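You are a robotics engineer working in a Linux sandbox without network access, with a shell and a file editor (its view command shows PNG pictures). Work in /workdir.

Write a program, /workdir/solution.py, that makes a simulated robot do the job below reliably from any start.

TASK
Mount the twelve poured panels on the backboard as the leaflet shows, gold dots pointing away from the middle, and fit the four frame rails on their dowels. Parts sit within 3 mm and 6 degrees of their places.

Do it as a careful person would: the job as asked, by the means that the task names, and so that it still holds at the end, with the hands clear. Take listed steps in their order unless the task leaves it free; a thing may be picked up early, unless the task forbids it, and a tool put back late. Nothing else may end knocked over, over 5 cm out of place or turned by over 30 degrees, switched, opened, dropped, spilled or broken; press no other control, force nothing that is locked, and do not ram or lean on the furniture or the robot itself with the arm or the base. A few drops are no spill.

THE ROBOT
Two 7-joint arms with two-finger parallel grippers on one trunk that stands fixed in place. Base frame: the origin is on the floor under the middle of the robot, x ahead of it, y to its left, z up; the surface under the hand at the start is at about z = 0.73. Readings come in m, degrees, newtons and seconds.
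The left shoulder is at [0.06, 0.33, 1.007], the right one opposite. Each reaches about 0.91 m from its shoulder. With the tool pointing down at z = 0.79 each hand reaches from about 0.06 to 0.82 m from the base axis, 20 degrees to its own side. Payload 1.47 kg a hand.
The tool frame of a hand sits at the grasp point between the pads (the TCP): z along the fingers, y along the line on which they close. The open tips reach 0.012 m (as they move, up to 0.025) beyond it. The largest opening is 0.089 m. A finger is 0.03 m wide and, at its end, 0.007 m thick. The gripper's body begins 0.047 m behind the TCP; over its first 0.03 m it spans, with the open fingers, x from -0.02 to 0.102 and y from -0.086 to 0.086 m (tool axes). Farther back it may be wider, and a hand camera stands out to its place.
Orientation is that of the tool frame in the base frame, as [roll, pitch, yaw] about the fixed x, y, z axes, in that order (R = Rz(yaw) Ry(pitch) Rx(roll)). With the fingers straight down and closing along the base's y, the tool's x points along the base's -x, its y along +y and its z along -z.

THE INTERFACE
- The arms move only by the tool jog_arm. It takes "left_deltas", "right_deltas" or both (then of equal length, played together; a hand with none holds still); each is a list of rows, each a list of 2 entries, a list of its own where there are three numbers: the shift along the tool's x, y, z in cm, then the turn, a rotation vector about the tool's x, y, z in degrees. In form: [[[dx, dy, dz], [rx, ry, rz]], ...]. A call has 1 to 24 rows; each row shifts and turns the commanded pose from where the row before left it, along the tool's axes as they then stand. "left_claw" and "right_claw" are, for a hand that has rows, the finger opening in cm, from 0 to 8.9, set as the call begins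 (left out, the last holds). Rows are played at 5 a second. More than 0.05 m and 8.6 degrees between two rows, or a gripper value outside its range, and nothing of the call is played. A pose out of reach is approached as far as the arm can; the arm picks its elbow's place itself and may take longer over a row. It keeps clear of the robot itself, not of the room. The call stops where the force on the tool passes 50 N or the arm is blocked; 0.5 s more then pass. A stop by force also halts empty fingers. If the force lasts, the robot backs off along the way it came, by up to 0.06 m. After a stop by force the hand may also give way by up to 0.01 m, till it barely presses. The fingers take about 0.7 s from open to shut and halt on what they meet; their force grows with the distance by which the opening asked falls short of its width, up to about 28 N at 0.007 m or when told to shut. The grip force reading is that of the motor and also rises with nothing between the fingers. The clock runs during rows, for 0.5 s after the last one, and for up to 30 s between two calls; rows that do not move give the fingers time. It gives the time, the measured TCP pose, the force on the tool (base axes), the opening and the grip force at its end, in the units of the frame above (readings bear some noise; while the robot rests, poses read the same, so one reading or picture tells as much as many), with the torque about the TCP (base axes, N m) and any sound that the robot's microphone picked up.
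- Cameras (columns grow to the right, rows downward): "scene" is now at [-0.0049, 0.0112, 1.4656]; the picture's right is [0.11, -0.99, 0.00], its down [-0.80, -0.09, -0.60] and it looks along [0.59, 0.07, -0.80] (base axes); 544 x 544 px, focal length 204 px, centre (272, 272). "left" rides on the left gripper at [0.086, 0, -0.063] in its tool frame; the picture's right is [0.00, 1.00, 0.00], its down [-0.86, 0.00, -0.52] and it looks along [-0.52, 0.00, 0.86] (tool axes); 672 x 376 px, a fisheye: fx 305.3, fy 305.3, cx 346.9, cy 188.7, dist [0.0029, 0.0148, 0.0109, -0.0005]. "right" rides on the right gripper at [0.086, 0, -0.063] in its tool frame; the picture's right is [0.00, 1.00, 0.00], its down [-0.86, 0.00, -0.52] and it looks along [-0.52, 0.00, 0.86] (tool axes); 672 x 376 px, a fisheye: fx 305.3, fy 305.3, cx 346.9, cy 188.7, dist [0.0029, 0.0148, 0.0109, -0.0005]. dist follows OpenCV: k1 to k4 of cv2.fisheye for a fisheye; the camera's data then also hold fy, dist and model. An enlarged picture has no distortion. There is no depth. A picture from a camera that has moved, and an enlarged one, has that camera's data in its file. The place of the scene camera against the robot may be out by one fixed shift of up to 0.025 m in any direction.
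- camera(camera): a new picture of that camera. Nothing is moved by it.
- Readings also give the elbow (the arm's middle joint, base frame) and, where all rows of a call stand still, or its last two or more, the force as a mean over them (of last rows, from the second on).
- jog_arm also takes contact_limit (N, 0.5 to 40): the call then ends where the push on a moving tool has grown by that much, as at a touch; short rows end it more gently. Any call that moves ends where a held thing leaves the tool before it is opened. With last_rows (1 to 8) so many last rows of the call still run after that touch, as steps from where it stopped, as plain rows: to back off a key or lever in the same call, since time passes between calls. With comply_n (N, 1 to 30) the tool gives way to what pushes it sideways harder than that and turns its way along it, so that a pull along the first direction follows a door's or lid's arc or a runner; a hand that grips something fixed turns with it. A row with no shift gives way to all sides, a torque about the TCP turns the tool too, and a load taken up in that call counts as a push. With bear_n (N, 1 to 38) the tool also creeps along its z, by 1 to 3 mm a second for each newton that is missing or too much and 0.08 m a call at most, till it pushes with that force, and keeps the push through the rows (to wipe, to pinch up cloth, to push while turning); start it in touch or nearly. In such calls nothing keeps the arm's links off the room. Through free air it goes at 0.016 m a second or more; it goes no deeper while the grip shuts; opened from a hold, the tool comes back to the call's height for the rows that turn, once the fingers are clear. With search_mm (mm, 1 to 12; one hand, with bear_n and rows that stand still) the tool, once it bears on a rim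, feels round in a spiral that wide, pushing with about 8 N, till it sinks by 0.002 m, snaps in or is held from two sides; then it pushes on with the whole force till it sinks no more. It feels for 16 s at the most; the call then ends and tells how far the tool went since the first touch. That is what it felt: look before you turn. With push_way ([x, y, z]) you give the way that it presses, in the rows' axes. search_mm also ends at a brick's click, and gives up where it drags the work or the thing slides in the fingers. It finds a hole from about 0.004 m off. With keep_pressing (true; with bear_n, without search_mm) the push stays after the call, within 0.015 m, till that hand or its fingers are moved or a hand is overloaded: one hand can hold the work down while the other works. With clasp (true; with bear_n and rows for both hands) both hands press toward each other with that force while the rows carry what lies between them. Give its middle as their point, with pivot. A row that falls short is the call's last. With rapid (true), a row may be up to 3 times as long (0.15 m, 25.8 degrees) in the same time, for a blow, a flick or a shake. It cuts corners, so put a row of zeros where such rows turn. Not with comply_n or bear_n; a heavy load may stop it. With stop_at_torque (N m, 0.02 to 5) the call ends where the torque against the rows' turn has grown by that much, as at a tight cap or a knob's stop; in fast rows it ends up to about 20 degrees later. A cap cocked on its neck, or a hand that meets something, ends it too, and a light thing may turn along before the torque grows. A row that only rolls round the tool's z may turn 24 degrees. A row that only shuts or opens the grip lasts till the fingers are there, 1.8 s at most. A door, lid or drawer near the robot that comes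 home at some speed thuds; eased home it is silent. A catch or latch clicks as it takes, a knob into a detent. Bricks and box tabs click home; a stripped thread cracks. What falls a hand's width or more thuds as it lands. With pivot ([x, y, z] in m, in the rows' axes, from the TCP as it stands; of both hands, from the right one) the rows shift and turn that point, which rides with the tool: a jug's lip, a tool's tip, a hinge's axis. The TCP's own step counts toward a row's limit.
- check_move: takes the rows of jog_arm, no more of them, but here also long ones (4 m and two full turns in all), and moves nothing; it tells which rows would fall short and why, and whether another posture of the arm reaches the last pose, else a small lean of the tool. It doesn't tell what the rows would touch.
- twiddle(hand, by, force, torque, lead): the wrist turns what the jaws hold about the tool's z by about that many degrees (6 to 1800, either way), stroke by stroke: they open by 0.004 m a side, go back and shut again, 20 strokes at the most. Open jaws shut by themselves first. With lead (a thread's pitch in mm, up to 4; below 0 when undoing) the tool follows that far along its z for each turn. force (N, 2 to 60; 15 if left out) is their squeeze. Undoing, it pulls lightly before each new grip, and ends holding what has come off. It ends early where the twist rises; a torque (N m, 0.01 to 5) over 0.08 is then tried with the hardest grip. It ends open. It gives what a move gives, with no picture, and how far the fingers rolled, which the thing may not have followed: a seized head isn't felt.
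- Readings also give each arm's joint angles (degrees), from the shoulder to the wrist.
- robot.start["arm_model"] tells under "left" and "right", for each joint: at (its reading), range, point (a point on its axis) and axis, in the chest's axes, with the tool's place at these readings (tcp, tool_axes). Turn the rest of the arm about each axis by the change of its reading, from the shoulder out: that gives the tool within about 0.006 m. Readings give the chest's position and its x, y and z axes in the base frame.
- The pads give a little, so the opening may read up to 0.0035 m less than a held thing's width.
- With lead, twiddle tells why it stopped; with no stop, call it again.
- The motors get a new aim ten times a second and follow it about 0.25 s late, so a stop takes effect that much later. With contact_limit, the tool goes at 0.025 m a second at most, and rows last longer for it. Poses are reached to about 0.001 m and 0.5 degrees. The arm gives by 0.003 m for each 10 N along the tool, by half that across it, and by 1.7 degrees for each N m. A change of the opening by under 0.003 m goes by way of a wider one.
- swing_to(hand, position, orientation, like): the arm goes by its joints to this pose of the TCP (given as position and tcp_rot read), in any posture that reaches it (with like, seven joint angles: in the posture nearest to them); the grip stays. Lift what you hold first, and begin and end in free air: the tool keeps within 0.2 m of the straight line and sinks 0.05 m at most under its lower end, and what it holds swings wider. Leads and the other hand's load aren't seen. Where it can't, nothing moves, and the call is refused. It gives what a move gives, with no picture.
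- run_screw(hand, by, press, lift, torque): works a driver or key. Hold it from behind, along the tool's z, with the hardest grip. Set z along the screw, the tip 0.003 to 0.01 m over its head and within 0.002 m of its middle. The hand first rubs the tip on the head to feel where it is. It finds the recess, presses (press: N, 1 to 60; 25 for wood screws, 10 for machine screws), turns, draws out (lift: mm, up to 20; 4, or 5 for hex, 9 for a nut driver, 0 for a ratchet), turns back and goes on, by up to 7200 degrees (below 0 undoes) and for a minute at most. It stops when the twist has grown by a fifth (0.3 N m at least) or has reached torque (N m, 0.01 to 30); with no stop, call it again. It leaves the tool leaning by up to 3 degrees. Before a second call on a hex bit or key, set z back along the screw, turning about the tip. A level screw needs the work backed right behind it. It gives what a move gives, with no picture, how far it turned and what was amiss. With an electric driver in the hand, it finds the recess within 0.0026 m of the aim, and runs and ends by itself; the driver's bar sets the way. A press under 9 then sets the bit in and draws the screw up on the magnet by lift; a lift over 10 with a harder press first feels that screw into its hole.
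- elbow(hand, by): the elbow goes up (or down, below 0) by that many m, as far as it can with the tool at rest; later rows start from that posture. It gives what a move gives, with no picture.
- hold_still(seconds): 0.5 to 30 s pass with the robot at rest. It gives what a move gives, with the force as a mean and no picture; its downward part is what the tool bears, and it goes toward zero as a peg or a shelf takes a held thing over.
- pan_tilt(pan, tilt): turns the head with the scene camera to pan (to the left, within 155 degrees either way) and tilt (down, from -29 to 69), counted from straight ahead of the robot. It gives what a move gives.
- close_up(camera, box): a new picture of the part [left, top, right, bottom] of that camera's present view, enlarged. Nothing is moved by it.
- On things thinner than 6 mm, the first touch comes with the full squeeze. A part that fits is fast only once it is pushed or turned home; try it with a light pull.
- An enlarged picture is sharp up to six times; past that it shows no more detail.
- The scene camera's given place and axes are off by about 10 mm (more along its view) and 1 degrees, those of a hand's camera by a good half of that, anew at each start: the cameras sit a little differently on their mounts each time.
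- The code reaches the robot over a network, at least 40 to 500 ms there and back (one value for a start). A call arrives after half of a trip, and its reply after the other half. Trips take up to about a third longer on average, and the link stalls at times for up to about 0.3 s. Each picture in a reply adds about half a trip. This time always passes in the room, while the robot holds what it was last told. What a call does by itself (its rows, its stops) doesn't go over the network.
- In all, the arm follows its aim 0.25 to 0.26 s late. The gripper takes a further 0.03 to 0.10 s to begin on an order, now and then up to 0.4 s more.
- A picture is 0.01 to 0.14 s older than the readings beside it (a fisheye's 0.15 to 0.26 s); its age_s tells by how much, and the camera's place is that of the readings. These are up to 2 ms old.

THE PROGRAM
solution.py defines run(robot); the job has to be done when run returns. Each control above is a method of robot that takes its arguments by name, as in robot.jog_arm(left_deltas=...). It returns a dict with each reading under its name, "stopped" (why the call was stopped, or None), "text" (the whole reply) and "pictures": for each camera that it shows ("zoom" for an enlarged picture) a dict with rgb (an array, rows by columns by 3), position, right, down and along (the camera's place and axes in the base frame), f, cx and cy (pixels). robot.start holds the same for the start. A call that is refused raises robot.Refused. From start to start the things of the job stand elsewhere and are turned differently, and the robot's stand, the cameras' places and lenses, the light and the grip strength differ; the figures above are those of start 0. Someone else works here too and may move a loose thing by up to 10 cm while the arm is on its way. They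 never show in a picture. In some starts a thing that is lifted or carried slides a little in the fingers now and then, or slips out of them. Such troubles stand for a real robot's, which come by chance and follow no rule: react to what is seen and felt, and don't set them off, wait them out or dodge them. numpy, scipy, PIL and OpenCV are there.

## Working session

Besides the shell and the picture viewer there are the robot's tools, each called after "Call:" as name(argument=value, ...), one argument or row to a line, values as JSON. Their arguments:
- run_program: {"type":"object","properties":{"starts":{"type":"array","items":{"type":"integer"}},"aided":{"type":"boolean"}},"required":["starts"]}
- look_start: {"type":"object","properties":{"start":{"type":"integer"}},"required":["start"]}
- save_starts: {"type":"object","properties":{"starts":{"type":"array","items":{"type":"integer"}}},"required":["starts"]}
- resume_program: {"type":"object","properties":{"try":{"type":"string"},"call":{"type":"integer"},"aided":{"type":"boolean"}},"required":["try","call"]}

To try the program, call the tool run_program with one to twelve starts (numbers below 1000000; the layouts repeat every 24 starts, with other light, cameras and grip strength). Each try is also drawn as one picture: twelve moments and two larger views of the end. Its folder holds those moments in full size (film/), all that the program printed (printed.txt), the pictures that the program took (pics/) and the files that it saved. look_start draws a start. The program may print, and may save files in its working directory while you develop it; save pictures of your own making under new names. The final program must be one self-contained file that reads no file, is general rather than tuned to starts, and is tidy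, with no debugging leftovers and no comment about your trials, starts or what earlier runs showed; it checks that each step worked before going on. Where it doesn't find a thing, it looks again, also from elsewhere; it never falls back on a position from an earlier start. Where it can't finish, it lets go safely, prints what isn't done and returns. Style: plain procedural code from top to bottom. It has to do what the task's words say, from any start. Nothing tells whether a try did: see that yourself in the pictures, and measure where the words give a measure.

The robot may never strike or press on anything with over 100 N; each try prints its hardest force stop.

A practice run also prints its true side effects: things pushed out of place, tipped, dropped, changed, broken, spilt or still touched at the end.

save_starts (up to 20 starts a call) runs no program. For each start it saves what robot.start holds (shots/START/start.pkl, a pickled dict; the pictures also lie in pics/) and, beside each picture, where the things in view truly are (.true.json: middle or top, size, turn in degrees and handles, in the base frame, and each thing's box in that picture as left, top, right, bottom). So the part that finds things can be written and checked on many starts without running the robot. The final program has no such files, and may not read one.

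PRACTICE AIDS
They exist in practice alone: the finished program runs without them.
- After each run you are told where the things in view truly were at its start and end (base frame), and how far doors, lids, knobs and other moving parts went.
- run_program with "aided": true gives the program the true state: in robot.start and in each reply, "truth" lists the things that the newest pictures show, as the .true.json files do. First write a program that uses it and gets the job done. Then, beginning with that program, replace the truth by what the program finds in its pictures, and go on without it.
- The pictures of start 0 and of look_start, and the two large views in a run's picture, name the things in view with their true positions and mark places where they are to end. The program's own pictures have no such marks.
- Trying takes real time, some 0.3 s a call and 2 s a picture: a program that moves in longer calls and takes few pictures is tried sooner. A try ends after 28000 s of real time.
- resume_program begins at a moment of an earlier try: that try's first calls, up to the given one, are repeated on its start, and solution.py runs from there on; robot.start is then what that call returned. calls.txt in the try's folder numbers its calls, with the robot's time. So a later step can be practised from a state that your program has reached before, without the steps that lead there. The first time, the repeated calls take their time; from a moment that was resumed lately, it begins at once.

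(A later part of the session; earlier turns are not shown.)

```bash
cd /workdir && cat src/p3a_board.py src/p3b_see.py src/p3c_rails.py; cat summ.py devlib.py | head -80
```

```text
# ---------------------------------------------------------------- the board and the cameras' errors

def match_board(picture, around, reach, yaws, heights):
    """(score, pose) of the board's pattern of blocks within reach of a pose."""
    step, best = 0.003, (-1.0, None)
    local = plane_points(np.eye(4), 0.105, 0.138, step)
    pattern = (np.abs(local[:, :, None] - CELLS).max(-1).min(-1) < BLOCK[0]).astype(np.float32)
    for yaw, height in itertools.product(yaws, heights):
        points = plane_points(around @ turn("z", yaw) @ shift(z=BLOCK[2] + height), 0.105 + reach, 0.138 + reach, step)
        red = colours_at(picture, points, step / 2)[..., 0]
        scores = cv2.matchTemplate(np.nan_to_num(red, nan=np.nanpercentile(red, 25)), pattern, cv2.TM_CCOEFF_NORMED)
        unseen = cv2.matchTemplate(np.isnan(red).astype(np.float32), pattern, cv2.TM_CCORR) / pattern.sum()
        _, score, _, (column, row) = cv2.minMaxLoc(np.where(unseen < 0.2, scores, -1))
        if score > best[0]:
            middle = points[row + pattern.shape[0] // 2, column + pattern.shape[1] // 2]
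            best = score, moved_to(around @ turn("z", yaw), middle - (0, 0, BLOCK[2]))
    return best


def set_board(pose):
    """Takes the board's pose, and with it first guesses of what stands round it."""
    state["board"] = pose
    depth = 2 * BOARD[2] + MAT_THICKNESS
    state["furniture"] = {
        "board": (pose @ shift(z=-BOARD[2]), BOARD),
        "mat": (pose @ shift(-0.055, 0, MAT_THICKNESS / 2 - depth), np.array([0.17, 0.44, MAT_THICKNESS / 2])),
        "table": (pose @ shift(0.1, 0, -depth - 0.2), np.array([0.37, 0.6, 0.2])),
        "wall": (pose @ shift(y=-1.13), np.array([2.0, 0.5, 2.0])),
        "leaflet": (pose @ shift(0.14, 0, -depth) @ turn("y", 20) @ shift(0.08, 0, 0.13), np.array([0.08, 0.24, 0.13]))}


def find_board():
    """The board's rough pose, from the first pictures or else from all round with the head."""
    around = shift(0.6, 0, TABLE_GUESS + MAT_THICKNESS + 2 * BOARD[2])
    pictures = dict(state["lens"])
    for pan in (None, 25, -25, 0):
        if pan is not None:
            call("pan_tilt", pan=pan, tilt=50)
            pictures = state["robot"].camera(camera="scene")["pictures"]
        score, pose = max((match_board(placed(picture, camera, camera_pose(picture)), around, 0.35,
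                                       range(-30, 31, 3), (-0.015, 0.015)) for camera, picture in pictures.items()),
                          key=lambda match: match[0])
        if score > 0.65:
            set_board(moved_to(pose, np.r_[pose[:2, 3], around[2, 3]]))
            return
    raise Trouble("the backboard isn't to be seen")


def block_edges(picture, board, reach):
    """The edges of the blocks' shoulders that stand out against the board: points on them, and where they show."""
    pieces, _ = cut_up(np.vstack([rim(BLOCK, BLOCK[2]) + cell for cell in CELLS]), 0.01)
    points = pieces.mean(1)
    outward = np.cross((0, 0, 1), pieces[:, 1] - pieces[:, 0])
    sight = points - apply(inv(board), picture["pose"][:3, 3])
    slope = (sight * outward).sum(1) / norm(outward, axis=1) / -sight[:, 2]
    found = find_edges(picture, apply(board, pieces), reach, lambda inside, outside: inside[..., 0] > 1.3 * outside[..., 0])
    good = (slope > 0) & (slope < 0.95) & (found[2] > 0.5)
    return points[good], [values[good] for values in found]


def fit_cameras(pictures):
    """Fits the board's pose and the cameras' mounts to pictures of the bare board; returns the misfit in mm."""
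    cameras = sorted({picture["camera"] for picture in pictures})
    spread = np.r_[0.1, 0.1, 0.03, 1e-6, 1e-6, 0.3, np.full(6 * len(cameras), 0.015)]
    board, mounts = state["board"], dict(state["mount"])

    def misfit(scaled):
        changes = [twist(six) for six in (scaled * spread).reshape(-1, 6)]
        errors = []
        for picture, (points, found) in zip(pictures, edges):
            camera = picture["camera"]
            view = dict(picture, pose=picture["base"] @ mounts[camera] @ changes[1 + cameras.index(camera)])
            errors.append(edge_errors(view, apply(board @ changes[0], points), found))
        return np.concatenate(errors) / tolerance

    scaled = np.zeros(len(spread))
    edges = [block_edges(picture, picture["board"], 0.007) for picture in pictures]
    for tolerance in (3.0, 0.5, 0.2):
        scaled = solve(misfit, scaled, 5)
        changes = [twist(six) for six in (scaled * spread).reshape(-1, 6)]
        set_board(board @ changes[0])
        for camera, change in zip(cameras, changes[1:]):
            state["mount"][camera] = mounts[camera] @ change
        for picture in pictures:
            picture.update(pose=picture["base"] @ state["mount"][picture["camera"]], board=state["board"])
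        edges = [block_edges(picture, state["board"], 0.002) for picture in pictures]
    return tolerance * np.median(np.abs(misfit(scaled)))


def shows_board(picture):
    """Whether a picture shows the bare board; if so, its grey sets that camera's colour balance."""
    score, picture["board"] = match_board(picture, state["board"], 0.06, range(-4, 5, 2), np.arange(-0.05, 0.051, 0.005))
    if score > 0.65:
        between = apply(picture["board"], CELLS[:8] - (PITCH / 2, 0, 0))
        grey = np.nanmedian(sample(cv2.blur(picture["rgb"].astype(np.float32), (9, 9)), project(picture, between)), 0)
        state["balance"][picture["camera"]] = grey.mean() / grey
    return score > 0.65


def calibrate():
    """Looks at the board from several sides with each hand."""
    pictures = []
    for hand in HANDS:
        for yaw, lean in ((190, 24), (190, -12), (270, 12), (0, 24), (90, 0)):
            wanted = (turn("z", yaw * OUTWARD[hand] + 180) @ DOWN @ turn("y", lean))[:3, :3]
            picture = look(hand, apply(state["board"], corners(np.array([0.1, 0.13, 0]))), 0.28,
                           lambda poses: 3 * (3 - (poses[:, :3, :3] * wanted).sum((1, 2))))
            if picture and shows_board(picture):
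                pictures.append(picture)
                fit_cameras(pictures)
        if sum(picture["camera"] == hand for picture in pictures) < 3:
            raise Trouble(f"the {hand} camera doesn't make out the backboard")
        park(hand)
    if fit_cameras(pictures) > 0.5:
        raise Trouble("the pictures of the backboard don't agree")


def begin(robot):
    state.clear()
    state.update(robot=robot, reply=robot.start, parts=[], felt=[])
    learn_arms(robot.start)
    learn_cameras(robot.start)
    find_board()
    for hand in reversed(HANDS):
        park(hand)



# ---------------------------------------------------------------- the leaflet

def find_sketch(picture):
    """The pose of the leaflet's picture from above, with x up the sheet; or None."""
    local = plane_points(np.eye(4), FRAME[0] - 0.02, FRAME[1] - 0.02, 0.003)
    pattern = (np.abs(local[:, :, None] - CELLS).max(-1).min(-1) < PANEL[0]).astype(np.float32)
    outline = rim(FRAME, 0)[:, 0] * SKETCH_SCALE
    lens = np.array([[picture["f"], 0, picture["cx"] - 0.5], [0, picture["f"], picture["cy"] - 0.5], [0, 0, 1]])
    blue, best = picture["rgb"][..., 2], (0.55, None)
    for share in (0.45, 0.6, 0.75):
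        dark = (blue < share * np.percentile(blue, 90)).astype(np.uint8)
        for contour in cv2.findContours(dark, cv2.RETR_LIST, cv2.CHAIN_APPROX_NONE)[0]:
            quad = cv2.approxPolyDP(contour, 0.02 * len(contour), True)[:, 0].astype(float)
            if len(quad) != 4 or cv2.contourArea(contour) < 3000:
                continue
            quad = quad[np.argsort(np.arctan2(*(quad - quad.mean(0)).T[::-1]))]
            for first in range(4):
                pixels = np.roll(quad, first, 0)
                _, spin, place = cv2.solvePnP(outline, pixels, lens, None, flags=cv2.SOLVEPNP_IPPE)
                pose = picture["pose"] @ twist(np.r_[place.ravel(), spin.ravel()])
                misfit = np.abs(project(picture, apply(pose, outline)) - pixels).max() / len(contour)
                if pose[2, 0] > 0.4 and misfit < 0.005:
                    seen = np.nan_to_num(colours_at(picture, apply(pose, local * SKETCH_SCALE)).max(-1))
                    best = max(best, (correlation(seen, pattern), pose), key=lambda match: match[0])
    return best[1]


def correlation(a, b):
    a, b = a - a.mean(), b - b.mean()
    return float((a * b).sum() / (norm(a) * norm(b) + 1e-9))


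def learn_panels(picture, sketch):
    """Cuts the twelve panels' faces out of the leaflet's picture from above."""
    edges = np.vstack([rim(FRAME, 0)] + [rim(PANEL * (1, 1, 0), 0) + cell for cell in CELLS]) * SKETCH_SCALE
    pieces, _ = cut_up(edges, 0.01)
    for reach in (0.0015, 0.0008):
        sketch = fit_pose([(picture, pieces.mean(1), find_edges(picture, apply(sketch, pieces), reach))],
                          sketch, LOOSE, sketch)
    for k, cell in enumerate(CELLS):
        points = apply(sketch, plane_points(shift(*cell), PANEL[0], PANEL[1], FACE_STEP) * SKETCH_SCALE)
        state["parts"].append({"name": f"panel {k % 4 + 1} of row {k // 4 + 1}", "half": PANEL, "pose": None,
                               "face": colours_at(picture, points)})
    state["furniture"]["leaflet"] = sketch @ shift(*SHEET_MIDDLE), SHEET


def read_leaflet():
    """Finds the leaflet behind the board and learns from it which panel goes where, and which way round."""
    for side, distance in ((-0.08, 0.3), (-0.16, 0.33), (0.05, 0.33), (-0.05, 0.42), (0.18, 0.35)):
        area = state["board"] @ shift(0.19, side, 0.03) @ turn("y", -60)
        for hand in nearer_first(area[:3, 3]):
            picture = look(hand, apply(area, corners(np.array([0.075, 0.5 * distance, 0.02]))), distance,
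                           lambda poses: 4 * (poses[:, 0, 3] - area[0, 3] + 0.2))
            sketch = find_sketch(picture) if picture else None
            if sketch is not None:
                learn_panels(snap(hand, apply(sketch, corners(FRAME * SKETCH_SCALE * 1.1))), sketch)
                return
    raise Trouble("the leaflet's picture from above isn't to be seen")


# ---------------------------------------------------------------- panels

def face_pattern(colours, blur):
    """A face's colours without their slow changes, such as glare and shade."""
    sharp = cv2.GaussianBlur(colours, (0, 0), blur / FACE_STEP)
    pattern = (sharp - cv2.GaussianBlur(colours, (0, 0), max(0.009, 4 * blur) / FACE_STEP))[1:-1, 1:-1]
    return pattern / (norm(pattern) + 1e-6)


def face_at(picture, pose):
    points = plane_points(pose @ shift(z=PANEL[2]), PANEL[0], PANEL[1], FACE_STEP)
    return np.nan_to_num(colours_at(picture, points, FACE_STEP / 2))


def face_score(picture, part, pose):
    """How like a panel's face the picture is at a pose, up to 1."""
    seen = face_at(picture, pose)[1:-1, 1:-1]
    face = part["face"][1:-1, 1:-1]
    return min(float((face_pattern(seen, 0.001) * face_pattern(face, 0.001)).sum()), correlation(seen, face))


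def is_best_match(picture, part, pose):
    """Whether no other panel, and no other way round, suits the picture better."""
    return face_score(picture, part, pose) >= max(face_score(picture, other, pose @ turn("z", spin))
                                                  for other in state["parts"][:12] for spin in (0, 90, 180, 270)) - 1e-3


def fit_panel_edges(picture, part, pose, spread, start):
    pieces, sources = cut_up(rim(PAINT, PANEL[2]), 0.006)
    for reach in (0.0025, 0.0015, 0.001):
        found = find_edges(picture, apply(start, pieces), reach)
        start = fit_pose([(picture, pieces.mean(1), found)], pose, spread, start)
    held = found[2] * (np.abs(edge_errors(picture, apply(start, pieces.mean(1)), found)) < 0.4)
    sides = np.bincount(sources, held) / np.bincount(sources)
    return start, face_score(picture, part, start), (sides.mean() + sides.min()) / 2


def fit_panel(picture, part, pose, spread=LOOSE):
    """A panel's pose from a rough one, by its face and its edges; and how well each of these agrees."""
    six, starts = np.zeros(6), [pose]
    for blur in (0.003, 0.0012):
        wanted = face_pattern(part["face"], blur)
        six = solve(lambda scaled: 10 * (face_pattern(face_at(picture, pose @ twist(scaled * spread)), blur) - wanted).ravel(),
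                    six, robust=False)
        starts.append(pose @ twist(six * spread))
    return max((fit_panel_edges(picture, part, pose, spread, start) for start in starts), key=lambda fit: fit[1] + 2 * fit[2])


def spot_panels(picture, area, half, parts):
    """For each of these panels, the rough poses (score, pose) that it may have in an area of a picture."""
    step, spins = 0.0025, range(0, 360, 15)
    disc = plane_points(np.eye(4), 0.0235, 0.0235, step)
    inside = norm(disc, axis=-1) < 0.0235
    points = plane_points(area @ shift(z=PANEL[2]), *half + PANEL[0], step)
    seen = np.nan_to_num(colours_at(picture, points, 0.0018))
    patches = np.lib.stride_tricks.sliding_window_view(seen, inside.shape, (0, 1))[..., inside]
    faces = np.array([sample(cv2.GaussianBlur(part["face"], (0, 0), 0.0018 / FACE_STEP),
                             (PANEL[0] - apply(turn("z", -spin), disc[inside])[:, 1::-1]) / FACE_STEP).T
                      for part in parts for spin in spins])
    scores = 0
    for axes in (-1, (-2, -1)):
        a, b = ((values - values.mean(axes, keepdims=True)).reshape(-1, faces[0].size) for values in (patches, faces))
        scores = scores + (b / norm(b, axis=1)[:, None]) @ a.T / (2 * norm(a, axis=1) + 50)
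    spots = []
    for table in scores.reshape(len(parts), len(spins), *patches.shape[:2]):
        best = table.max(0).astype(np.float32)
        rows, columns = np.nonzero((best == cv2.dilate(best, np.ones((11, 11)))) & (best > 0.4))
        middles = points[rows + len(disc) // 2, columns + len(disc) // 2] - (0, 0, PANEL[2])
        spots.append([(score, moved_to(area @ turn("z", spins[k]), middle))
                      for score, k, middle in zip(best[rows, columns], table.argmax(0)[rows, columns], middles)])
    return spots

# ---------------------------------------------------------------- rails

def woodiness(colours):
    """About 1 for the rails' wood, 0.2 for the table's and below 0 for greys."""
    return (0.85 - (colours[..., 2] + 2) / (colours[..., 0] + 2)) / 0.3


def box_edges(half, eye):
    """The edges of a box's faces that are seen from eye, each with its face to the right, and which are creases."""
    edges, creases = [], []
    for normal, out in itertools.permutations(np.vstack([np.eye(3), -np.eye(3)]), 2):
        if normal @ out == 0 and normal @ eye > abs(normal @ half):
            middle, way = (normal + out) * half, np.cross(out, normal) * half
            edges.append((middle - way, middle + way))
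            creases.append(out @ eye > abs(out @ half))
    return np.array(edges), np.array(creases)


def rail_edges(picture, half, pose, reach):
    """A sighting (picture, points, edges found) of a rail near a pose, and which points are on its ends."""
    edges, creases = box_edges(half, apply(inv(pose), picture["pose"][:3, 3]))
    pieces, sources = cut_up(edges, 0.012)
    crease = creases[sources][:, None]

    def weigh(right, left):
        inside, outside = woodiness(right), woodiness(left)
        rating = np.where(crease, (np.minimum(inside, outside) + 0.1) * (reach < 0.005), np.minimum(inside, 1) - outside)
        return np.clip(rating / 0.3, 0, 1) * (inside > -0.1)

    found = find_edges(picture, apply(pose, pieces), reach, weigh)
    shown = ~np.isnan(colours_at(picture, apply(pose, pieces))).any((1, 2))
    return (picture, pieces.mean(1)[shown], [values[shown] for values in found])


def fit_rail(pictures, half, pose, spread=LOOSE, reach=0.012):
    """A rail's pose in pictures, from a rough one; how much of its length and of its better end is borne out."""
    rough = pose
    while reach > 0.001:
        sightings = [rail_edges(picture, half, pose, reach) for picture in pictures]
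        pose = fit_pose(sightings, rough, spread, start=pose, tolerance=max(0.25, 150 * reach))
        reach /= 1.7
    points = np.vstack([points for _, points, _ in sightings])
    held = np.concatenate([found[2] * np.clip(2 - np.abs(edge_errors(picture, apply(pose, points), found)) / 0.5, 0, 1)
                           for picture, points, found in sightings])
    shares = [held[chosen].sum() / (chosen.sum() + 1) for chosen in
              (np.abs(points[:, 0]) < half[0] - 1e-6, points[:, 0] >= half[0] - 1e-6, -points[:, 0] >= half[0] - 1e-6)]
    return pose, shares[0], max(shares[1:])


def ground_under(point):
    """The height of the board, the mat or the table at a point."""
    boxes = [state["furniture"][name] for name in ("board", "mat", "table")]
    return max([pose[2, 3] + half[2] for pose, half in boxes
                if np.all(np.abs(apply(inv(pose), point))[:2] < half[:2])] + [boxes[2][0][2, 3] + boxes[2][1][2]])


def lying(half, pose, side):
    """The pose of a box that lies level on the ground at a pose's place and heading, rolled onto a side."""
    height = ground_under(pose[:3, 3]) + half[1 if side % 180 else 2]
    return shift(*pose[:2, 3], height) @ turn("z", np.degrees(np.arctan2(pose[1, 0], pose[0, 0]))) @ turn("x", side)


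def fit_lying_rail(pictures, half, pose):
    """Like fit_rail for a rail that lies about: on a narrow side or a broad one, level or with one end up."""
    fits = []
    for side, slack in itertools.product((0, 90), (1, 10)):
        spread = np.array([(0.01, 0.01, 0.0005 * slack), (0.005, 0.01 * slack, 0.05)]) @ np.abs(turn("x", side)[:3, :3])
        fit = fit_rail(pictures, half, lying(half, pose, side), spread.ravel())
        fits.append((fit[1] + 0.3 * fit[2] - 0.2 * (slack > 1), fit))
    return max(fits, key=lambda entry: entry[0])[1]


def hole_darkness(pictures, half, pose):
    """How much darker than the wood beside them the places of a rail's holes show, if it has this pose."""
    picture = min(pictures, key=lambda picture: apply(inv(pose), picture["pose"][:3, 3])[2])
    darkness = []
    for sign in (1, -1):
        hole = pose @ shift(sign * (half[0] - HOLE_INSET[half is LONG_RAIL]), 0, -half[2])
        along = colours_at(picture, plane_points(hole, 0.012, 0.001, 0.001), 0.0007).mean((1, 2))
        darkness.append(1 - along[8:-8].min() / min(along[:4].mean(), along[-4:].mean()))
    return np.nan_to_num(darkness).mean()


def spot_rails(pictures, half, hidden):
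    """Rough poses of rails of one length in the pictures, the likeliest first; boxes in hidden are left out."""
    step, area = 0.002, state["board"] @ shift(-0.02, 0, 0.002)
    points = plane_points(area, 0.32, 0.62, step)
    wood, slant = np.zeros(points.shape[:2], np.float32), np.full(points.shape[:2], np.inf)
    for picture in pictures:
        seen, sight = woodiness(colours_at(picture, points, step / 2)), points - picture["pose"][:3, 3]
        here = norm(sight[..., :2], axis=-1) / -sight[..., 2]
        better = (here < slant) & ~np.isnan(seen)
        wood[better], slant[better] = np.clip(seen[better], 0, 1), here[better]
    for pose, size in hidden:
        wood[(np.abs(apply(inv(pose), points)) < size + (0.002, 0.002, 0.02)).all(-1)] = 0
    spots, reach = [], int(half[0] / step)
    for yaw in range(0, 180, 2):
        turned = plane_points(area @ turn("z", yaw), 0.7, 0.7, step)
        flat = np.nan_to_num(sample(wood, (apply(inv(area), points[0, 0]) - apply(inv(area), turned))[..., 1::-1] / step))
        quarter, whole, end = (cv2.blur(flat, size) for size in ((7, reach // 2), (3, 2 * reach), (7, 3)))
        score = (np.min([np.roll(quarter, k * reach // 4, 0) for k in (-3, -1, 1, 3)], 0)
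                 - np.minimum(np.roll(whole, 12, 1), np.roll(whole, -12, 1))
                 + 0.15 * sum(np.roll(end, sign * (reach - 3), 0) - np.roll(end, sign * (reach + 4), 0) for sign in (1, -1)))
        for row, column in zip(*np.nonzero((score == cv2.dilate(score, np.ones((31, 15)))) & (score > 0.2))):
            spots.append((score[row, column], moved_to(area @ turn("z", yaw), turned[row, column])))
    poses = []
    for _, pose in sorted(spots, key=lambda spot: -spot[0]):
        if all(gap(pose[None, :3, 3], [(other, half * 0.8)]) > 0.008 for other in poses):
            poses.append(pose)
    return poses[:5]

import json,pickle,glob
for s in range(24):
    th={}
    d=pickle.load(open(f'shots/{s}/start.pkl','rb'))
    print('==',s,d['left_position'],d['right_position'],d['head pan, tilt'],d['chest position'])
    for c in ['scene','left','right']:
        for t in json.load(open(f'shots/{s}/pics/000_{c}.true.json'))['things']:
            th[(t['name'],tuple(t['centre']))]=t
    print('; '.join(f"{t['name'].split()[0]} {t['centre'][0]:.2f},{t['centre'][1]:.2f},{t['centre'][2]:.3f} y{t['yaw']:.0f}"+(f" T{t['tilt']}" if t['tilt'] else '') for t in th.values()), len(th))
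NAMES='purple blue teal green pink black white yellow red orange brown grey'.split()
def true_pose(t,board):
    T=shift(*t['centre']); rail='rail' in t['name']
    if t['tilt']>80 and rail: return T@turn('z',t['yaw'])@turn('x',90)
    R=turn('z',t['yaw']+(0 if rail else 90))
    if t['tilt']:
        x,y=np.array(t['centre'][:2])-board[:2,3]
        ex=np.array([x-0.115,y-0.44,-y-0.44,-x-0.225]); w=np.exp(ex/0.004); w/=w.sum()
        d=np.array([w[0]-w[3],w[1]-w[2],0]); d/=norm(d)
        if rail: d=R[:3,0]*np.sign(R[:3,0]@d)
        R=twist(np.r_[0,0,0,np.cross([0,0,1],d)*np.radians(t['tilt'])])@R
    return T@R
def fake_world(things,board):
    state['board']=board
    state['furniture']={'table':(board@shift(0.1,0,-0.021-0.2),np.array([0.36,0.6,0.2])),
      'mat':(board@shift(-0.055,0,-0.0155),np.array([0.17,0.44,0.0055])),
      'board':(board@shift(z=-0.005),BOARD),
      'leaflet':(board@shift(0.15,0,-0.021)@turn('y',25)@shift(0.05,0,0.12),np.array([0.05,0.21,0.12])),
      'wall':(board@shift(y=-1.13),np.array([2,0.5,2]))}
    parts=[]
    for n in NAMES:
        t=[t for t in things if t['name'].startswith(n)][0]
        parts.append({'name':n,'half':PANEL,'pose':true_pose(t,board)})
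    for t in things:
        if 'rail' in t['name']: parts.append({'name':t['name'].split()[0],'half':LONG_RAIL if 'long' in t['name'] else SHORT_RAIL,'pose':true_pose(t,board)})
    state['parts']=parts
def things_of(s):
    import json
    th={}
    for c in ['scene','left','right']:
        for t in json.load(open(f'/workdir/shots/{s%24}/pics/000_{c}.true.json'))['things']: th[(t['name'],tuple(t['centre']))]=t
    return list(th.values())
def describe(part,plan):
    g=plan['grip']; lean=np.degrees(np.arcsin(g[2,0]))
    roll=apart(plan['take'],part['pose']@g)[1]
    return f"{plan['hand'][0]}{plan['cost']:.1f}"+(f" l{lean:.0f}" if abs(lean)>1 else '')+(f" r{roll:.0f}" if roll>1 else '')+(f" s{tilt_of(plan['goal']):.0f}" if tilt_of(plan['goal'])>1 else '')+('' if plan['final'] else ' REST')
```

```bash
cd /workdir && ls runs/014_start65; grep -v "^ *[0-9]* *jog_arm" runs/014_start65/log.txt | cut -c1-230 | grep -n -B6 -A3 TROUBLE | head -120
```

```text
calls.txt
film
film.png
log.txt
pics
printed.txt
rec.pkl
solution.py
25-   332   short [1.2, -0.9, -0.6, 0.1, -0.6, -0.3]
26-   339   see 33 [-0.2, 0.5, 0.8, -1.2, 0.8, 0.6] [0.5, 0.8]
27-   339 DONE panel 2 of row 1 ['[1.0, -0.4, 0.1, -1.1, 0.2, 0.3]']
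28-   339 PLAN panel 3 of row 1 [629.7, -345.8, 750.4, 13.1, -17.2, 106.8] right cost 2.4 lean 20 off [-0.0, -9.6, 21.4] roll 0 open 0.064 mount slant 0 0s
29-   358   see 34 [-2.5, 0.0, -2.0, 0.2, 1.4, -0.2] [0.9, 0.8]
30-   374   load 35 [-0.2, 0.0, 0.4, 0.0, 0.1, -0.0] [0.6, 0.9] 0.0501
31:   374 TROUBLE panel 3 of row 1: it can't be set down as it is held ['advance', 'seat', 'carry'] pic 35 None
32-   377   load 36 [-0.2, 0.1, 0.3, 0.0, -0.7, -0.0] [0.6, 0.9] 0.0501
33-   382   short [-1.0, 0.2, -0.2, -0.0, 0.4, -0.1]
34-   389 PLAN panel 3 of row 1 [603.7, -311.2, 749.2, -0.6, -0.0, 179.9] right cost 1.1 lean -20 off [-2.6, 0.0, 21.4] roll 0 open 0.064 mount slant 0 0s
--
64-   594   load 55 [0.5, -0.0, 0.3, 0.0, -1.1, -0.0] [0.8, 0.9] 0.0497
65-   604   short [1.1, 0.7, -0.7, -0.0, -0.6, -0.4]
66-   604   short [1.1, 0.7, -0.7, -0.0, -0.6, -0.4]
67-   611   see 56 [-0.8, -0.1, 1.5, -0.0, 0.8, -0.1] [0.6, 1.0]
68-   611 DONE panel 1 of row 2 ['[0.3, 0.6, 0.7, -0.1, 0.2, -0.4]']
69-   611 PLAN panel 2 of row 2 [530.5, 363.9, 753.2, 0.3, -0.7, 3.0] left cost 0.0 lean -0 off [0.0, 0.0, 17.6] roll 0 open 0.064 mount slant 0 0s
70:   611 TROUBLE panel 2 of row 2: the right hand finds no clear way ['advance', 'come_to', 'work_with', 'park', 'travel'] pic 56 None
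71-   611 PLAN panel 2 of row 2 [530.5, 363.9, 753.2, 0.3, -0.7, 3.0] left cost 0.0 lean -0 off [0.0, 0.0, 17.6] roll 0 open 0.064 mount slant 0 0s
72:   611 TROUBLE panel 2 of row 2: the right hand finds no clear way ['advance', 'come_to', 'work_with', 'park', 'travel'] pic 56 None
73-   611 PLAN panel 2 of row 2 [530.5, 363.9, 753.2, 0.3, -0.7, 3.0] left cost 0.0 lean -0 off [0.0, 0.0, 17.6] roll 0 open 0.064 mount slant 0 0s
74:   611 TROUBLE panel 2 of row 2: the right hand finds no clear way ['advance', 'come_to', 'work_with', 'park', 'travel'] pic 56 None
75-   611 PLAN panel 2 of row 2 [530.5, 363.9, 753.2, 0.3, -0.7, 3.0] left cost 0.0 lean -0 off [0.0, 0.0, 17.6] roll 0 open 0.064 mount slant 0 0s
76:   611 TROUBLE panel 2 of row 2: the right hand finds no clear way ['advance', 'come_to', 'work_with', 'park', 'travel'] pic 56 None
77-   611 PLAN panel 2 of row 2 [530.5, 363.9, 753.2, 0.3, -0.7, 3.0] left cost 0.0 lean -0 off [0.0, 0.0, 17.6] roll 0 open 0.064 mount slant 0 0s
78:   611 TROUBLE panel 2 of row 2: the right hand finds no clear way ['advance', 'come_to', 'work_with', 'park', 'travel'] pic 56 None
79-   611 PLAN panel 2 of row 2 [530.5, 363.9, 753.2, 0.3, -0.7, 3.0] left cost 0.0 lean -0 off [0.0, 0.0, 17.6] roll 0 open 0.064 mount slant 0 0s
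80:   611 TROUBLE panel 2 of row 2: the right hand finds no clear way ['advance', 'come_to', 'work_with', 'park', 'travel'] pic 56 None
81-   611 NOT DONE panel 2 of row 2 []
82-   611 PLAN panel 3 of row 2 [703.6, -274.6, 751.9, -0.4, -1.5, -6.9] right cost 0.4 lean -10 off [-0.0, -1.3, 19.9] roll 0 open 0.064 mount slant 0 0s
83-   620   see 57 [-0.5, -0.6, -2.5, 0.2, 1.9, -0.0] [0.9, 0.8]
--
133-   996   short [0.6, 0.8, -0.7, 0.1, -0.2, -0.2]
134-   996   short [0.6, 0.8, -0.7, 0.1, -0.2, -0.2]
135-  1004   see 94 [0.5, 0.0, 1.3, 0.3, 0.1, 0.2] [0.8, 1.0]
136-  1004 DONE panel 4 of row 3 ['[1.1, 0.9, 0.6, 0.4, -0.1, -0.1]']
137-  1019   measure 96 [0.7, -0.5, 1.4, 0.3, -0.6, -0.2] [0.4, 0.6, 0.9, 0.9, 0.9, 0.9]
138-  1019 PLAN rail [460.0, -63.7, 755.9, 0.2, 0.1, 89.9] left cost 4.0 lean 30 off [45.0, -0.0, 28.2] roll 0 open 0.032 mount slant 0 2s
139:  1027 TROUBLE the far rail: the left hand finds no clear way ['advance', 'come_to', 'travel'] pic 96 None
140-  1042   measure 98 [-2.5, -0.0, -0.5, -0.0, -0.0, 0.0] [0.3, 0.6, 0.9, 0.9, 0.9, 0.9]
141-  1042 PLAN rail [460.1, -66.1, 755.5, 0.2, 0.0, 90.0] left cost 4.0 lean 30 off [45.0, -0.0, 28.2] roll 0 open 0.032 mount slant 0 2s
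142:  1051 TROUBLE the far rail: the left hand finds no clear way ['advance', 'come_to', 'travel'] pic 98 None
143-  1065   measure 100 [0.2, -0.2, 0.0, -0.1, 0.0, 0.0] [0.3, 0.6, 0.9, 0.9, 0.9, 0.9]
144-  1065 PLAN rail [460.2, -66.0, 755.5, 0.1, -0.0, 90.0] left cost 4.0 lean 30 off [-45.0, 0.0, 28.2] roll 0 open 0.032 mount slant 0 3s
145-  1083   see 101 [0.2, -0.1, -0.4, 0.1, -0.9, -0.1] [0.9, 0.7]
--
157-  1161   load 110 [0.0, -0.0, -0.1, 0.0, 0.0, 0.0] [0.8, 0.9] 0.018
158-  1166   load 111 [-0.1, 0.0, 0.2, 0.0, -0.2, -0.1] [0.7, 0.7] 0.018
159-  1178   short [0.4, 0.8, -2.3, 0.3, -0.3, 0.0]
160-  1178   short [0.4, 0.8, -2.3, 0.3, -0.3, 0.0]
161-  1186   see 112 [0.7, 0.2, 0.3, 0.2, 1.1, 0.1] [0.8, 0.7]
162-  1186 DONE the left rail ['[1.0, 0.9, -2.0, 0.5, 0.9, 0.2]']
163:  1208 TROUBLE the right rail: it isn't where it was ['advance', 'measure_rail'] pic 114 [0.1, 0.1, 0.1, 0.4, 0.0, 0.0]
164-  1214 survey 1 pic 116 missing []
165-  1235   measure 117 [-1.3, -0.4, 0.6, -0.2, -0.6, -0.3] [0.5, 0.6, 0.9, 0.9, 0.9, 0.9]
166-  1235 PLAN rail [631.0, -70.4, 755.5, -0.1, -0.1, 1.9] right cost 2.2 lean -10 off [-26.7, 0.0, 31.2] roll 0 open 0.032 mount slant 0 1s
```

```bash
cd /workdir && grep -v "^ *[0-9]* *jog_arm" runs/014_start70/log.txt | cut -c1-230 | grep -n -B4 -A2 TROUBLE | head -70
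```

```text
8-   239   load 22 [-0.3, 0.0, -0.4, -0.0, 0.3, 0.0] [0.8, 0.9] 0.018
9-   244   short [-0.2, -1.9, -1.2, 0.3, -0.1, -0.2]
10-   251   see 23 [-0.0, 0.0, -0.2, -0.3, -0.7, 0.0] [1.0, 0.9]
11-   251 PLAN panel 1 of row 1 [576.1, -197.1, 733.7, -9.7, 0.4, -85.1] NONE 21s
12:   251 TROUBLE panel 1 of row 1: there is no way to take it to its place ['advance', 'make_room'] pic 23 None
13-   251 PLAN panel 1 of row 1 [576.1, -197.1, 733.7, -9.7, 0.4, -85.1] NONE 20s
14:   251 TROUBLE panel 1 of row 1: there is no way to take it to its place ['advance', 'make_room'] pic 23 None
15-   251 PLAN panel 1 of row 1 [576.1, -197.1, 733.7, -9.7, 0.4, -85.1] NONE 21s
16:   251 TROUBLE panel 1 of row 1: there is no way to take it to its place ['advance', 'make_room'] pic 23 None
17-   251 PLAN panel 1 of row 1 [576.1, -197.1, 733.7, -9.7, 0.4, -85.1] NONE 20s
18:   251 TROUBLE panel 1 of row 1: there is no way to take it to its place ['advance', 'make_room'] pic 23 None
19-   251 PLAN panel 1 of row 1 [576.1, -197.1, 733.7, -9.7, 0.4, -85.1] NONE 20s
20:   251 TROUBLE panel 1 of row 1: there is no way to take it to its place ['advance', 'make_room'] pic 23 None
21-   251 PLAN panel 1 of row 1 [576.1, -197.1, 733.7, -9.7, 0.4, -85.1] NONE 20s
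22:   251 TROUBLE panel 1 of row 1: there is no way to take it to its place ['advance', 'make_room'] pic 23 None
23-   251 NOT DONE panel 1 of row 1 []
24-   251 PLAN panel 2 of row 1 [616.5, 247.4, 753.5, 1.4, -0.7, -169.7] left cost 0.1 lean -0 off [-0.0, 0.0, 17.6] roll 0 open 0.064 mount slant 0 0s
25-   285   see 24 [0.7, 0.4, -2.8, -0.6, -0.8, -0.1] [0.9, 1.0]
26:   297 TROUBLE panel 2 of row 1: the fingers didn't close on it ['advance', 'pick_up', 'close_on'] pic 24 None
27-   307 survey 1 pic 26 missing []
28-   307 PLAN panel 2 of row 1 [516.8, 252.7, 750.9, -0.9, 0.8, -168.8] left cost 0.0 lean -0 off [-0.0, 0.0, 17.6] roll 0 open 0.064 mount slant 0 0s
--
175-  1319   see 116 [-0.1, -0.1, 0.2, -0.1, 0.4, -0.1] [0.7, 0.7]
176-  1319 DONE the right rail ['[0.2, 0.2, -2.1, -0.2, 0.4, -0.2]']
177-  1339   measure 118 [0.3, -0.4, 0.6, 0.1, 0.4, 0.2] [0.4, 0.7, 0.9, 0.9, 0.9, 0.9]
178-  1339 PLAN rail [460.0, 215.5, 755.8, 0.1, 0.1, 90.1] right cost 1.6 lean 20 off [46.6, -0.0, 22.6] roll 0 open 0.032 mount slant 0 1s
179:  1344 TROUBLE the near rail: the right hand finds no clear way ['advance', 'come_to', 'travel'] pic 118 None
180-  1357   measure 120 [-0.5, -0.2, -0.5, -0.3, -0.0, -0.1] [0.3, 0.7, 1.0, 0.9, 1.0, 0.9]
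181-  1357 PLAN rail [460.2, 214.9, 755.3, -0.1, -0.1, 90.0] right cost 1.6 lean 20 off [46.6, -0.0, 22.6] roll 0 open 0.032 mount slant 0 0s
182:  1362 TROUBLE the near rail: the right hand finds no clear way ['advance', 'come_to', 'travel'] pic 120 None
183-  1375   measure 122 [-0.6, 0.0, 0.2, 0.1, 0.0, 0.0] [0.3, 0.7, 1.0, 0.9, 1.0, 0.9]
184-  1375 PLAN rail [460.2, 214.4, 755.5, -0.1, -0.0, 90.0] left cost 1.6 lean 20 off [-46.6, 0.0, 22.6] roll 0 open 0.032 mount slant 0 1s
```

```bash
cd /workdir && grep -n " 60[0-9]\.\| 61[0-2]\." runs/014_start65/calls.txt | cut -c1-330 | head -12; sed -n 1,3p runs/014_start65/calls.txt | cut -c1-300; for s in 54 60 68 52 63 57; do echo == $s; grep -v "^ *[0-9]* *jog_arm" runs/014_start$s/log.txt | cut -c1-200 | grep -B2 -A2 "TROUBLE\|hand over\|handed\|ROOM"; done
```

```text
343:343 601.8 s jog_arm
344:344 603.7 s jog_arm
345:345 606.7 s jog_arm
346:346 609.0 s jog_arm
347:347 611.3 s jog_arm
348:348 611.5 s close_up
1 4.6 s swing_to
2 6.1 s swing_to
3 7.6 s swing_to
== 54
   584   load 54 [-0.5, -0.1, 1.0, -0.0, -0.3, -0.0] [0.8, 0.8] 0.0501
   592   load 55 [-0.3, 0.1, 0.3, 0.0, -0.5, -0.0] [0.7, 0.8] 0.0501
   595 TROUBLE panel 2 of row 2: it has slipped out ['advance', 'seat', 'check_load'] pic 55 None
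   605 survey 1 pic 57 missing []
   605 DONE panel 2 of row 2 ['[-0.1, 1.5, 1.5, 0.1, 0.4, -0.0]']
   605 PLAN panel 3 of row 2 [847.5, -275.2, 751.3, 1.1, 11.3, 60.2] right cost 7.1 lean 30 off [-3.8, 0.0, 22.1] roll 16 open 0.066 mount slant 0 0s
   622   see 57 [3.3, -1.1, -6.9, 2.8, -3.7, 0.6] [0.9, 0.9]
   631 TROUBLE panel 3 of row 2: a finger met something on the way down ['advance', 'pick_up'] pic 57 None
   687 survey 8 pic 66 missing []
   687 PLAN panel 3 of row 2 [848.6, -273.7, 745.7, 4.3, 9.6, 60.5] right cost 4.6 lean 30 off [0.0, 10.8, 22.1] roll 8 open 0.066 rest [34.7, -264.2, -2.0, 0.0, -0.0, 180.0] 1s
--
  1195   measure 111 [-1.0, -0.6, 0.9, 0.1, -0.3, -0.1] [0.4, 0.6, 1.0, 0.9, 0.9, 0.9]
  1195 PLAN rail [510.0, -166.0, 754.7, -0.0, -0.2, 90.0] NONE 560s
  1195 ROOM rail [804.2, -1.0, 763.9, -5.5, -5.2, 90.3] right cost 10.7 lean 30 off [-130.0, 0.0, 33.2] roll 8 open 0.036 rest [-154.9, 266.5, 4.0, -0.0, -0.0, 90.0]
  1231   see 112 [0.3, -0.4, -0.2, 0.8, -1.1, 0.0] [0.7, 0.4]
  1244   measure 114 [-0.4, 0.1, 0.1, 0.1, -0.0, 0.0] [0.3, 0.8, 0.9, 0.9, 0.9, 0.9]
  1244 PLAN rail [509.9, -166.4, 754.9, 0.0, -0.1, 90.1] NONE 466s
  1244 ROOM rail [804.7, -0.7, 763.7, -4.0, -5.4, 90.4] left cost 7.4 lean -20 off [128.4, -0.0, 32.6] roll 8 open 0.036 rest [-154.9, 266.5, 4.0, 0.0, -0.0, -90.0]
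  1289   see 115 [-0.3, -0.3, -0.4, -0.2, 1.1, -0.3] [0.8, 0.5]
  1310   measure 117 [0.3, -0.1, 0.0, -0.0, 0.0, -0.0] [0.3, 0.6, 0.9, 0.9, 0.9, 0.9]
  1310 PLAN rail [510.0, -166.1, 754.9, -0.0, -0.1, 90.0] NONE 467s
  1310 ROOM rail [805.0, -1.0, 763.3, -5.0, -4.8, 90.1] right cost 10.7 lean 30 off [-130.0, 0.0, 33.2] roll 8 open 0.036 rest [-154.9, 205.0, 4.0, -0.0, -0.0, 90.0]
  1347   see 118 [0.4, 0.2, -0.4, 1.0, -1.1, 0.2] [0.7, 0.2]
  1359   measure 120 [-0.7, -0.1, 0.8, -0.0, -0.0, 0.0] [0.3, 0.4, 0.9, 0.9, 0.9, 0.9]
  1359 PLAN rail [510.1, -166.8, 755.7, -0.0, -0.2, 90.0] NONE 450s
  1359 ROOM rail [804.8, -0.6, 762.9, -3.4, -4.8, 90.4] left cost 7.7 lean -20 off [128.4, -0.0, 32.6] roll 8 open 0.036 rest [-154.9, 205.0, 4.0, -0.0, -0.0, 90.0]
  1406 TROUBLE the far rail: it isn't where it was ['advance', 'come_to', 'see_again'] pic 121 [0.9, 0.5]
  1421 survey 1 pic 123 missing []
  1421 DONE the far rail ['[1.7, 0.1, -0.1, 0.4, 0.7, -0.1]']
--
  1630   short [3.7, -1.9, 11.0, 1.0, 0.6, -0.1]
  1632   load 142 [-1.0, 0.0, 2.0, -0.0, -2.9, 0.1] [0.6, 0.7, 0.5, 0.7, 0.7, 0.0] 0.0182
  1633 TROUBLE the right rail: it doesn't go on its pegs ['advance', 'seat'] pic 142 None
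  1642   load 143 [-5.0, 0.0, -4.0, -0.0, -2.3, 0.0] [0.9, 0.0, 0.9, 0.0, 1.0, 0.0] 0.0182
  1649   short [-0.6, -0.5, -1.6, -0.1, 0.6, 0.1]
== 60
   461   load 45 [0.4, -0.0, 3.6, -0.0, -5.0, 0.0] [0.6, 0.8] 0.0504
   463      swing_to {} stopped (right hand): the held thing left the tool; the commanded pose is now the measured one F [-0.1, 0.2, 0.0] z 0.8284 
   463 TROUBLE panel 1 of row 2: the right hand was stopped: stopped (right hand): the held thing left the tool; the commanded pose is now the measured one ['advance', 'set_down', 'carry', 'travel', '
   473 survey 1 pic 47 missing []
   473 PLAN panel 1 of row 2 [732.0, -66.5, 765.0, 3.3, 1.1, -179.9] left cost 3.0 lean 20 off [-0.0, -2.6, 21.4] roll 8 open 0.066 mount slant 0 0s
--
  1003   measure 99 [-0.5, -0.4, 1.4, -0.1, -0.4, -0.2] [0.4, 0.3, 0.9, 0.6, 0.9, 0.6]
  1003 PLAN rail [483.2, -188.2, 754.3, -0.0, -0.2, 81.7] NONE 606s
  1003 ROOM rail [804.9, 99.7, 763.9, 4.8, -5.0, -89.6] left cost 6.3 lean -20 off [-128.4, 0.0, 32.6] roll 0 open 0.032 rest [-154.9, 82.0, 4.0, 0.0, 0.0, -90.0]
  1046   see 100 [-0.1, -0.3, -0.3, -0.4, 0.1, 0.1] [0.9, 0.7]
  1066   measure 102 [-0.7, 0.1, 0.5, 0.0, 0.1, -0.0] [0.4, 0.3, 0.9, 0.9, 0.9, 0.9]
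  1066 PLAN rail [483.0, -188.9, 754.8, -0.1, -0.1, 81.7] NONE 551s
  1066 ROOM rail [804.6, 99.7, 763.5, 4.6, -4.6, -89.6] left cost 8.1 lean -20 off [-128.4, 0.0, 32.6] roll 8 open 0.028 rest [-212.0, 225.5, 4.0, 0.0, 0.0, -90.0]
  1108 TROUBLE the far rail: it isn't where it was ['advance', 'come_to', 'see_again'] pic 103 [0.8, 0.5]
  1113 survey 1 pic 105 missing []
  1113 DONE the far rail ['[1.1, 0.3, -0.4, 0.4, -0.4, 0.4]']
== 68
   700   load 68 [-0.2, -0.0, 0.7, 0.1, 0.5, -0.0] [0.7, 0.9] 0.0501
   703      swing_to {} stopped (right hand): the held thing left the tool; the commanded pose is now the measured one F [0.0, 1.2, 1.2] z 0.826 
   703 TROUBLE panel 2 of row 3: the right hand was stopped: stopped (right hand): the held thing left the tool; the commanded pose is now the measured one ['advance', 'seat', 'carry', 'travel', 'foll
   714 survey 1 pic 70 missing []
   714 PLAN panel 2 of row 3 [704.6, -158.1, 751.6, 1.0, -0.3, 154.4] right cost 0.0 lean -0 off [0.0, -0.0, 17.6] roll 0 open 0.064 mount slant 0 0s
--
  1017 PLAN rail [650.6, -425.2, 739.0, 89.5, 1.8, 1.5] right cost 0.3 lean -0 off [25.0, -0.0, 19.8] roll 0 open 0.042 turn over [-100.0, -49.9, 110.0, 0.1, -127.3, -127.3] 0s
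  1023   see 103 [-0.3, -0.5, 0.3, -0.0, 0.1, 0.3] [0.8, 0.9]
  1031 TROUBLE the right rail: a finger met something on the way down ['advance', 'pick_up'] pic 103 None
  1077 survey 8 pic 112 missing []
  1107   measure 113 [1.0, 0.0, -0.5, -0.4, -0.5, -1.1] [0.9, 0.9, 0.9, 0.9, 0.9, 0.9]
--
  1113   see 114 [0.1, -0.5, 0.3, 0.3, 0.0, 0.3] [0.8, 0.9]
  1125   load 115 [-0.5, -0.1, 0.6, -0.0, 0.1, -0.0] [1.0, 0.8] 0.0282
  1125   hand over from right
  1131   load 116 [0.2, 0.1, 0.1, 0.0, -0.1, 0.0] [0.9, 0.9] 0.0282
  1159   load 117 [-0.9, 0.2, 2.2, 0.0, -0.2, 0.0] [0.8, 0.9] 0.018
  1159   handed over
  1169   load 118 [-0.3, 0.0, -0.1, 0.0, 0.8, -0.0] [1.0, 0.9] 0.018
  1174   short [-1.0, 0.1, -1.4, -0.1, 0.1, -0.4]
== 52
   162 PLAN panel 1 of row 1 [737.6, -118.9, 745.1, 13.1, 11.0, 90.1] right cost 1.1 lean 20 off [0.0, 2.6, 21.4] roll 0 open 0.064 rest [-170.4, -117.4, -2.0, -0.0, -0.0, -90.0] 3s
   200   see 20 [-0.0, -0.1, 0.2, -0.5, 0.7, -0.2] [0.9, 1.0]
   211 TROUBLE panel 1 of row 1: the fingers didn't close on it ['advance', 'pick_up', 'close_on'] pic 20 None
   220 survey 1 pic 22 missing []
   220 PLAN panel 1 of row 1 [795.1, -127.9, 739.9, 1.3, -1.0, 92.5] right cost 1.1 lean 20 off [0.0, 2.6, 21.4] roll 0 open 0.064 rest [-170.4, -117.4, -2.0, -0.0, -0.0, -90.0] 1s
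== 63
== 57
```

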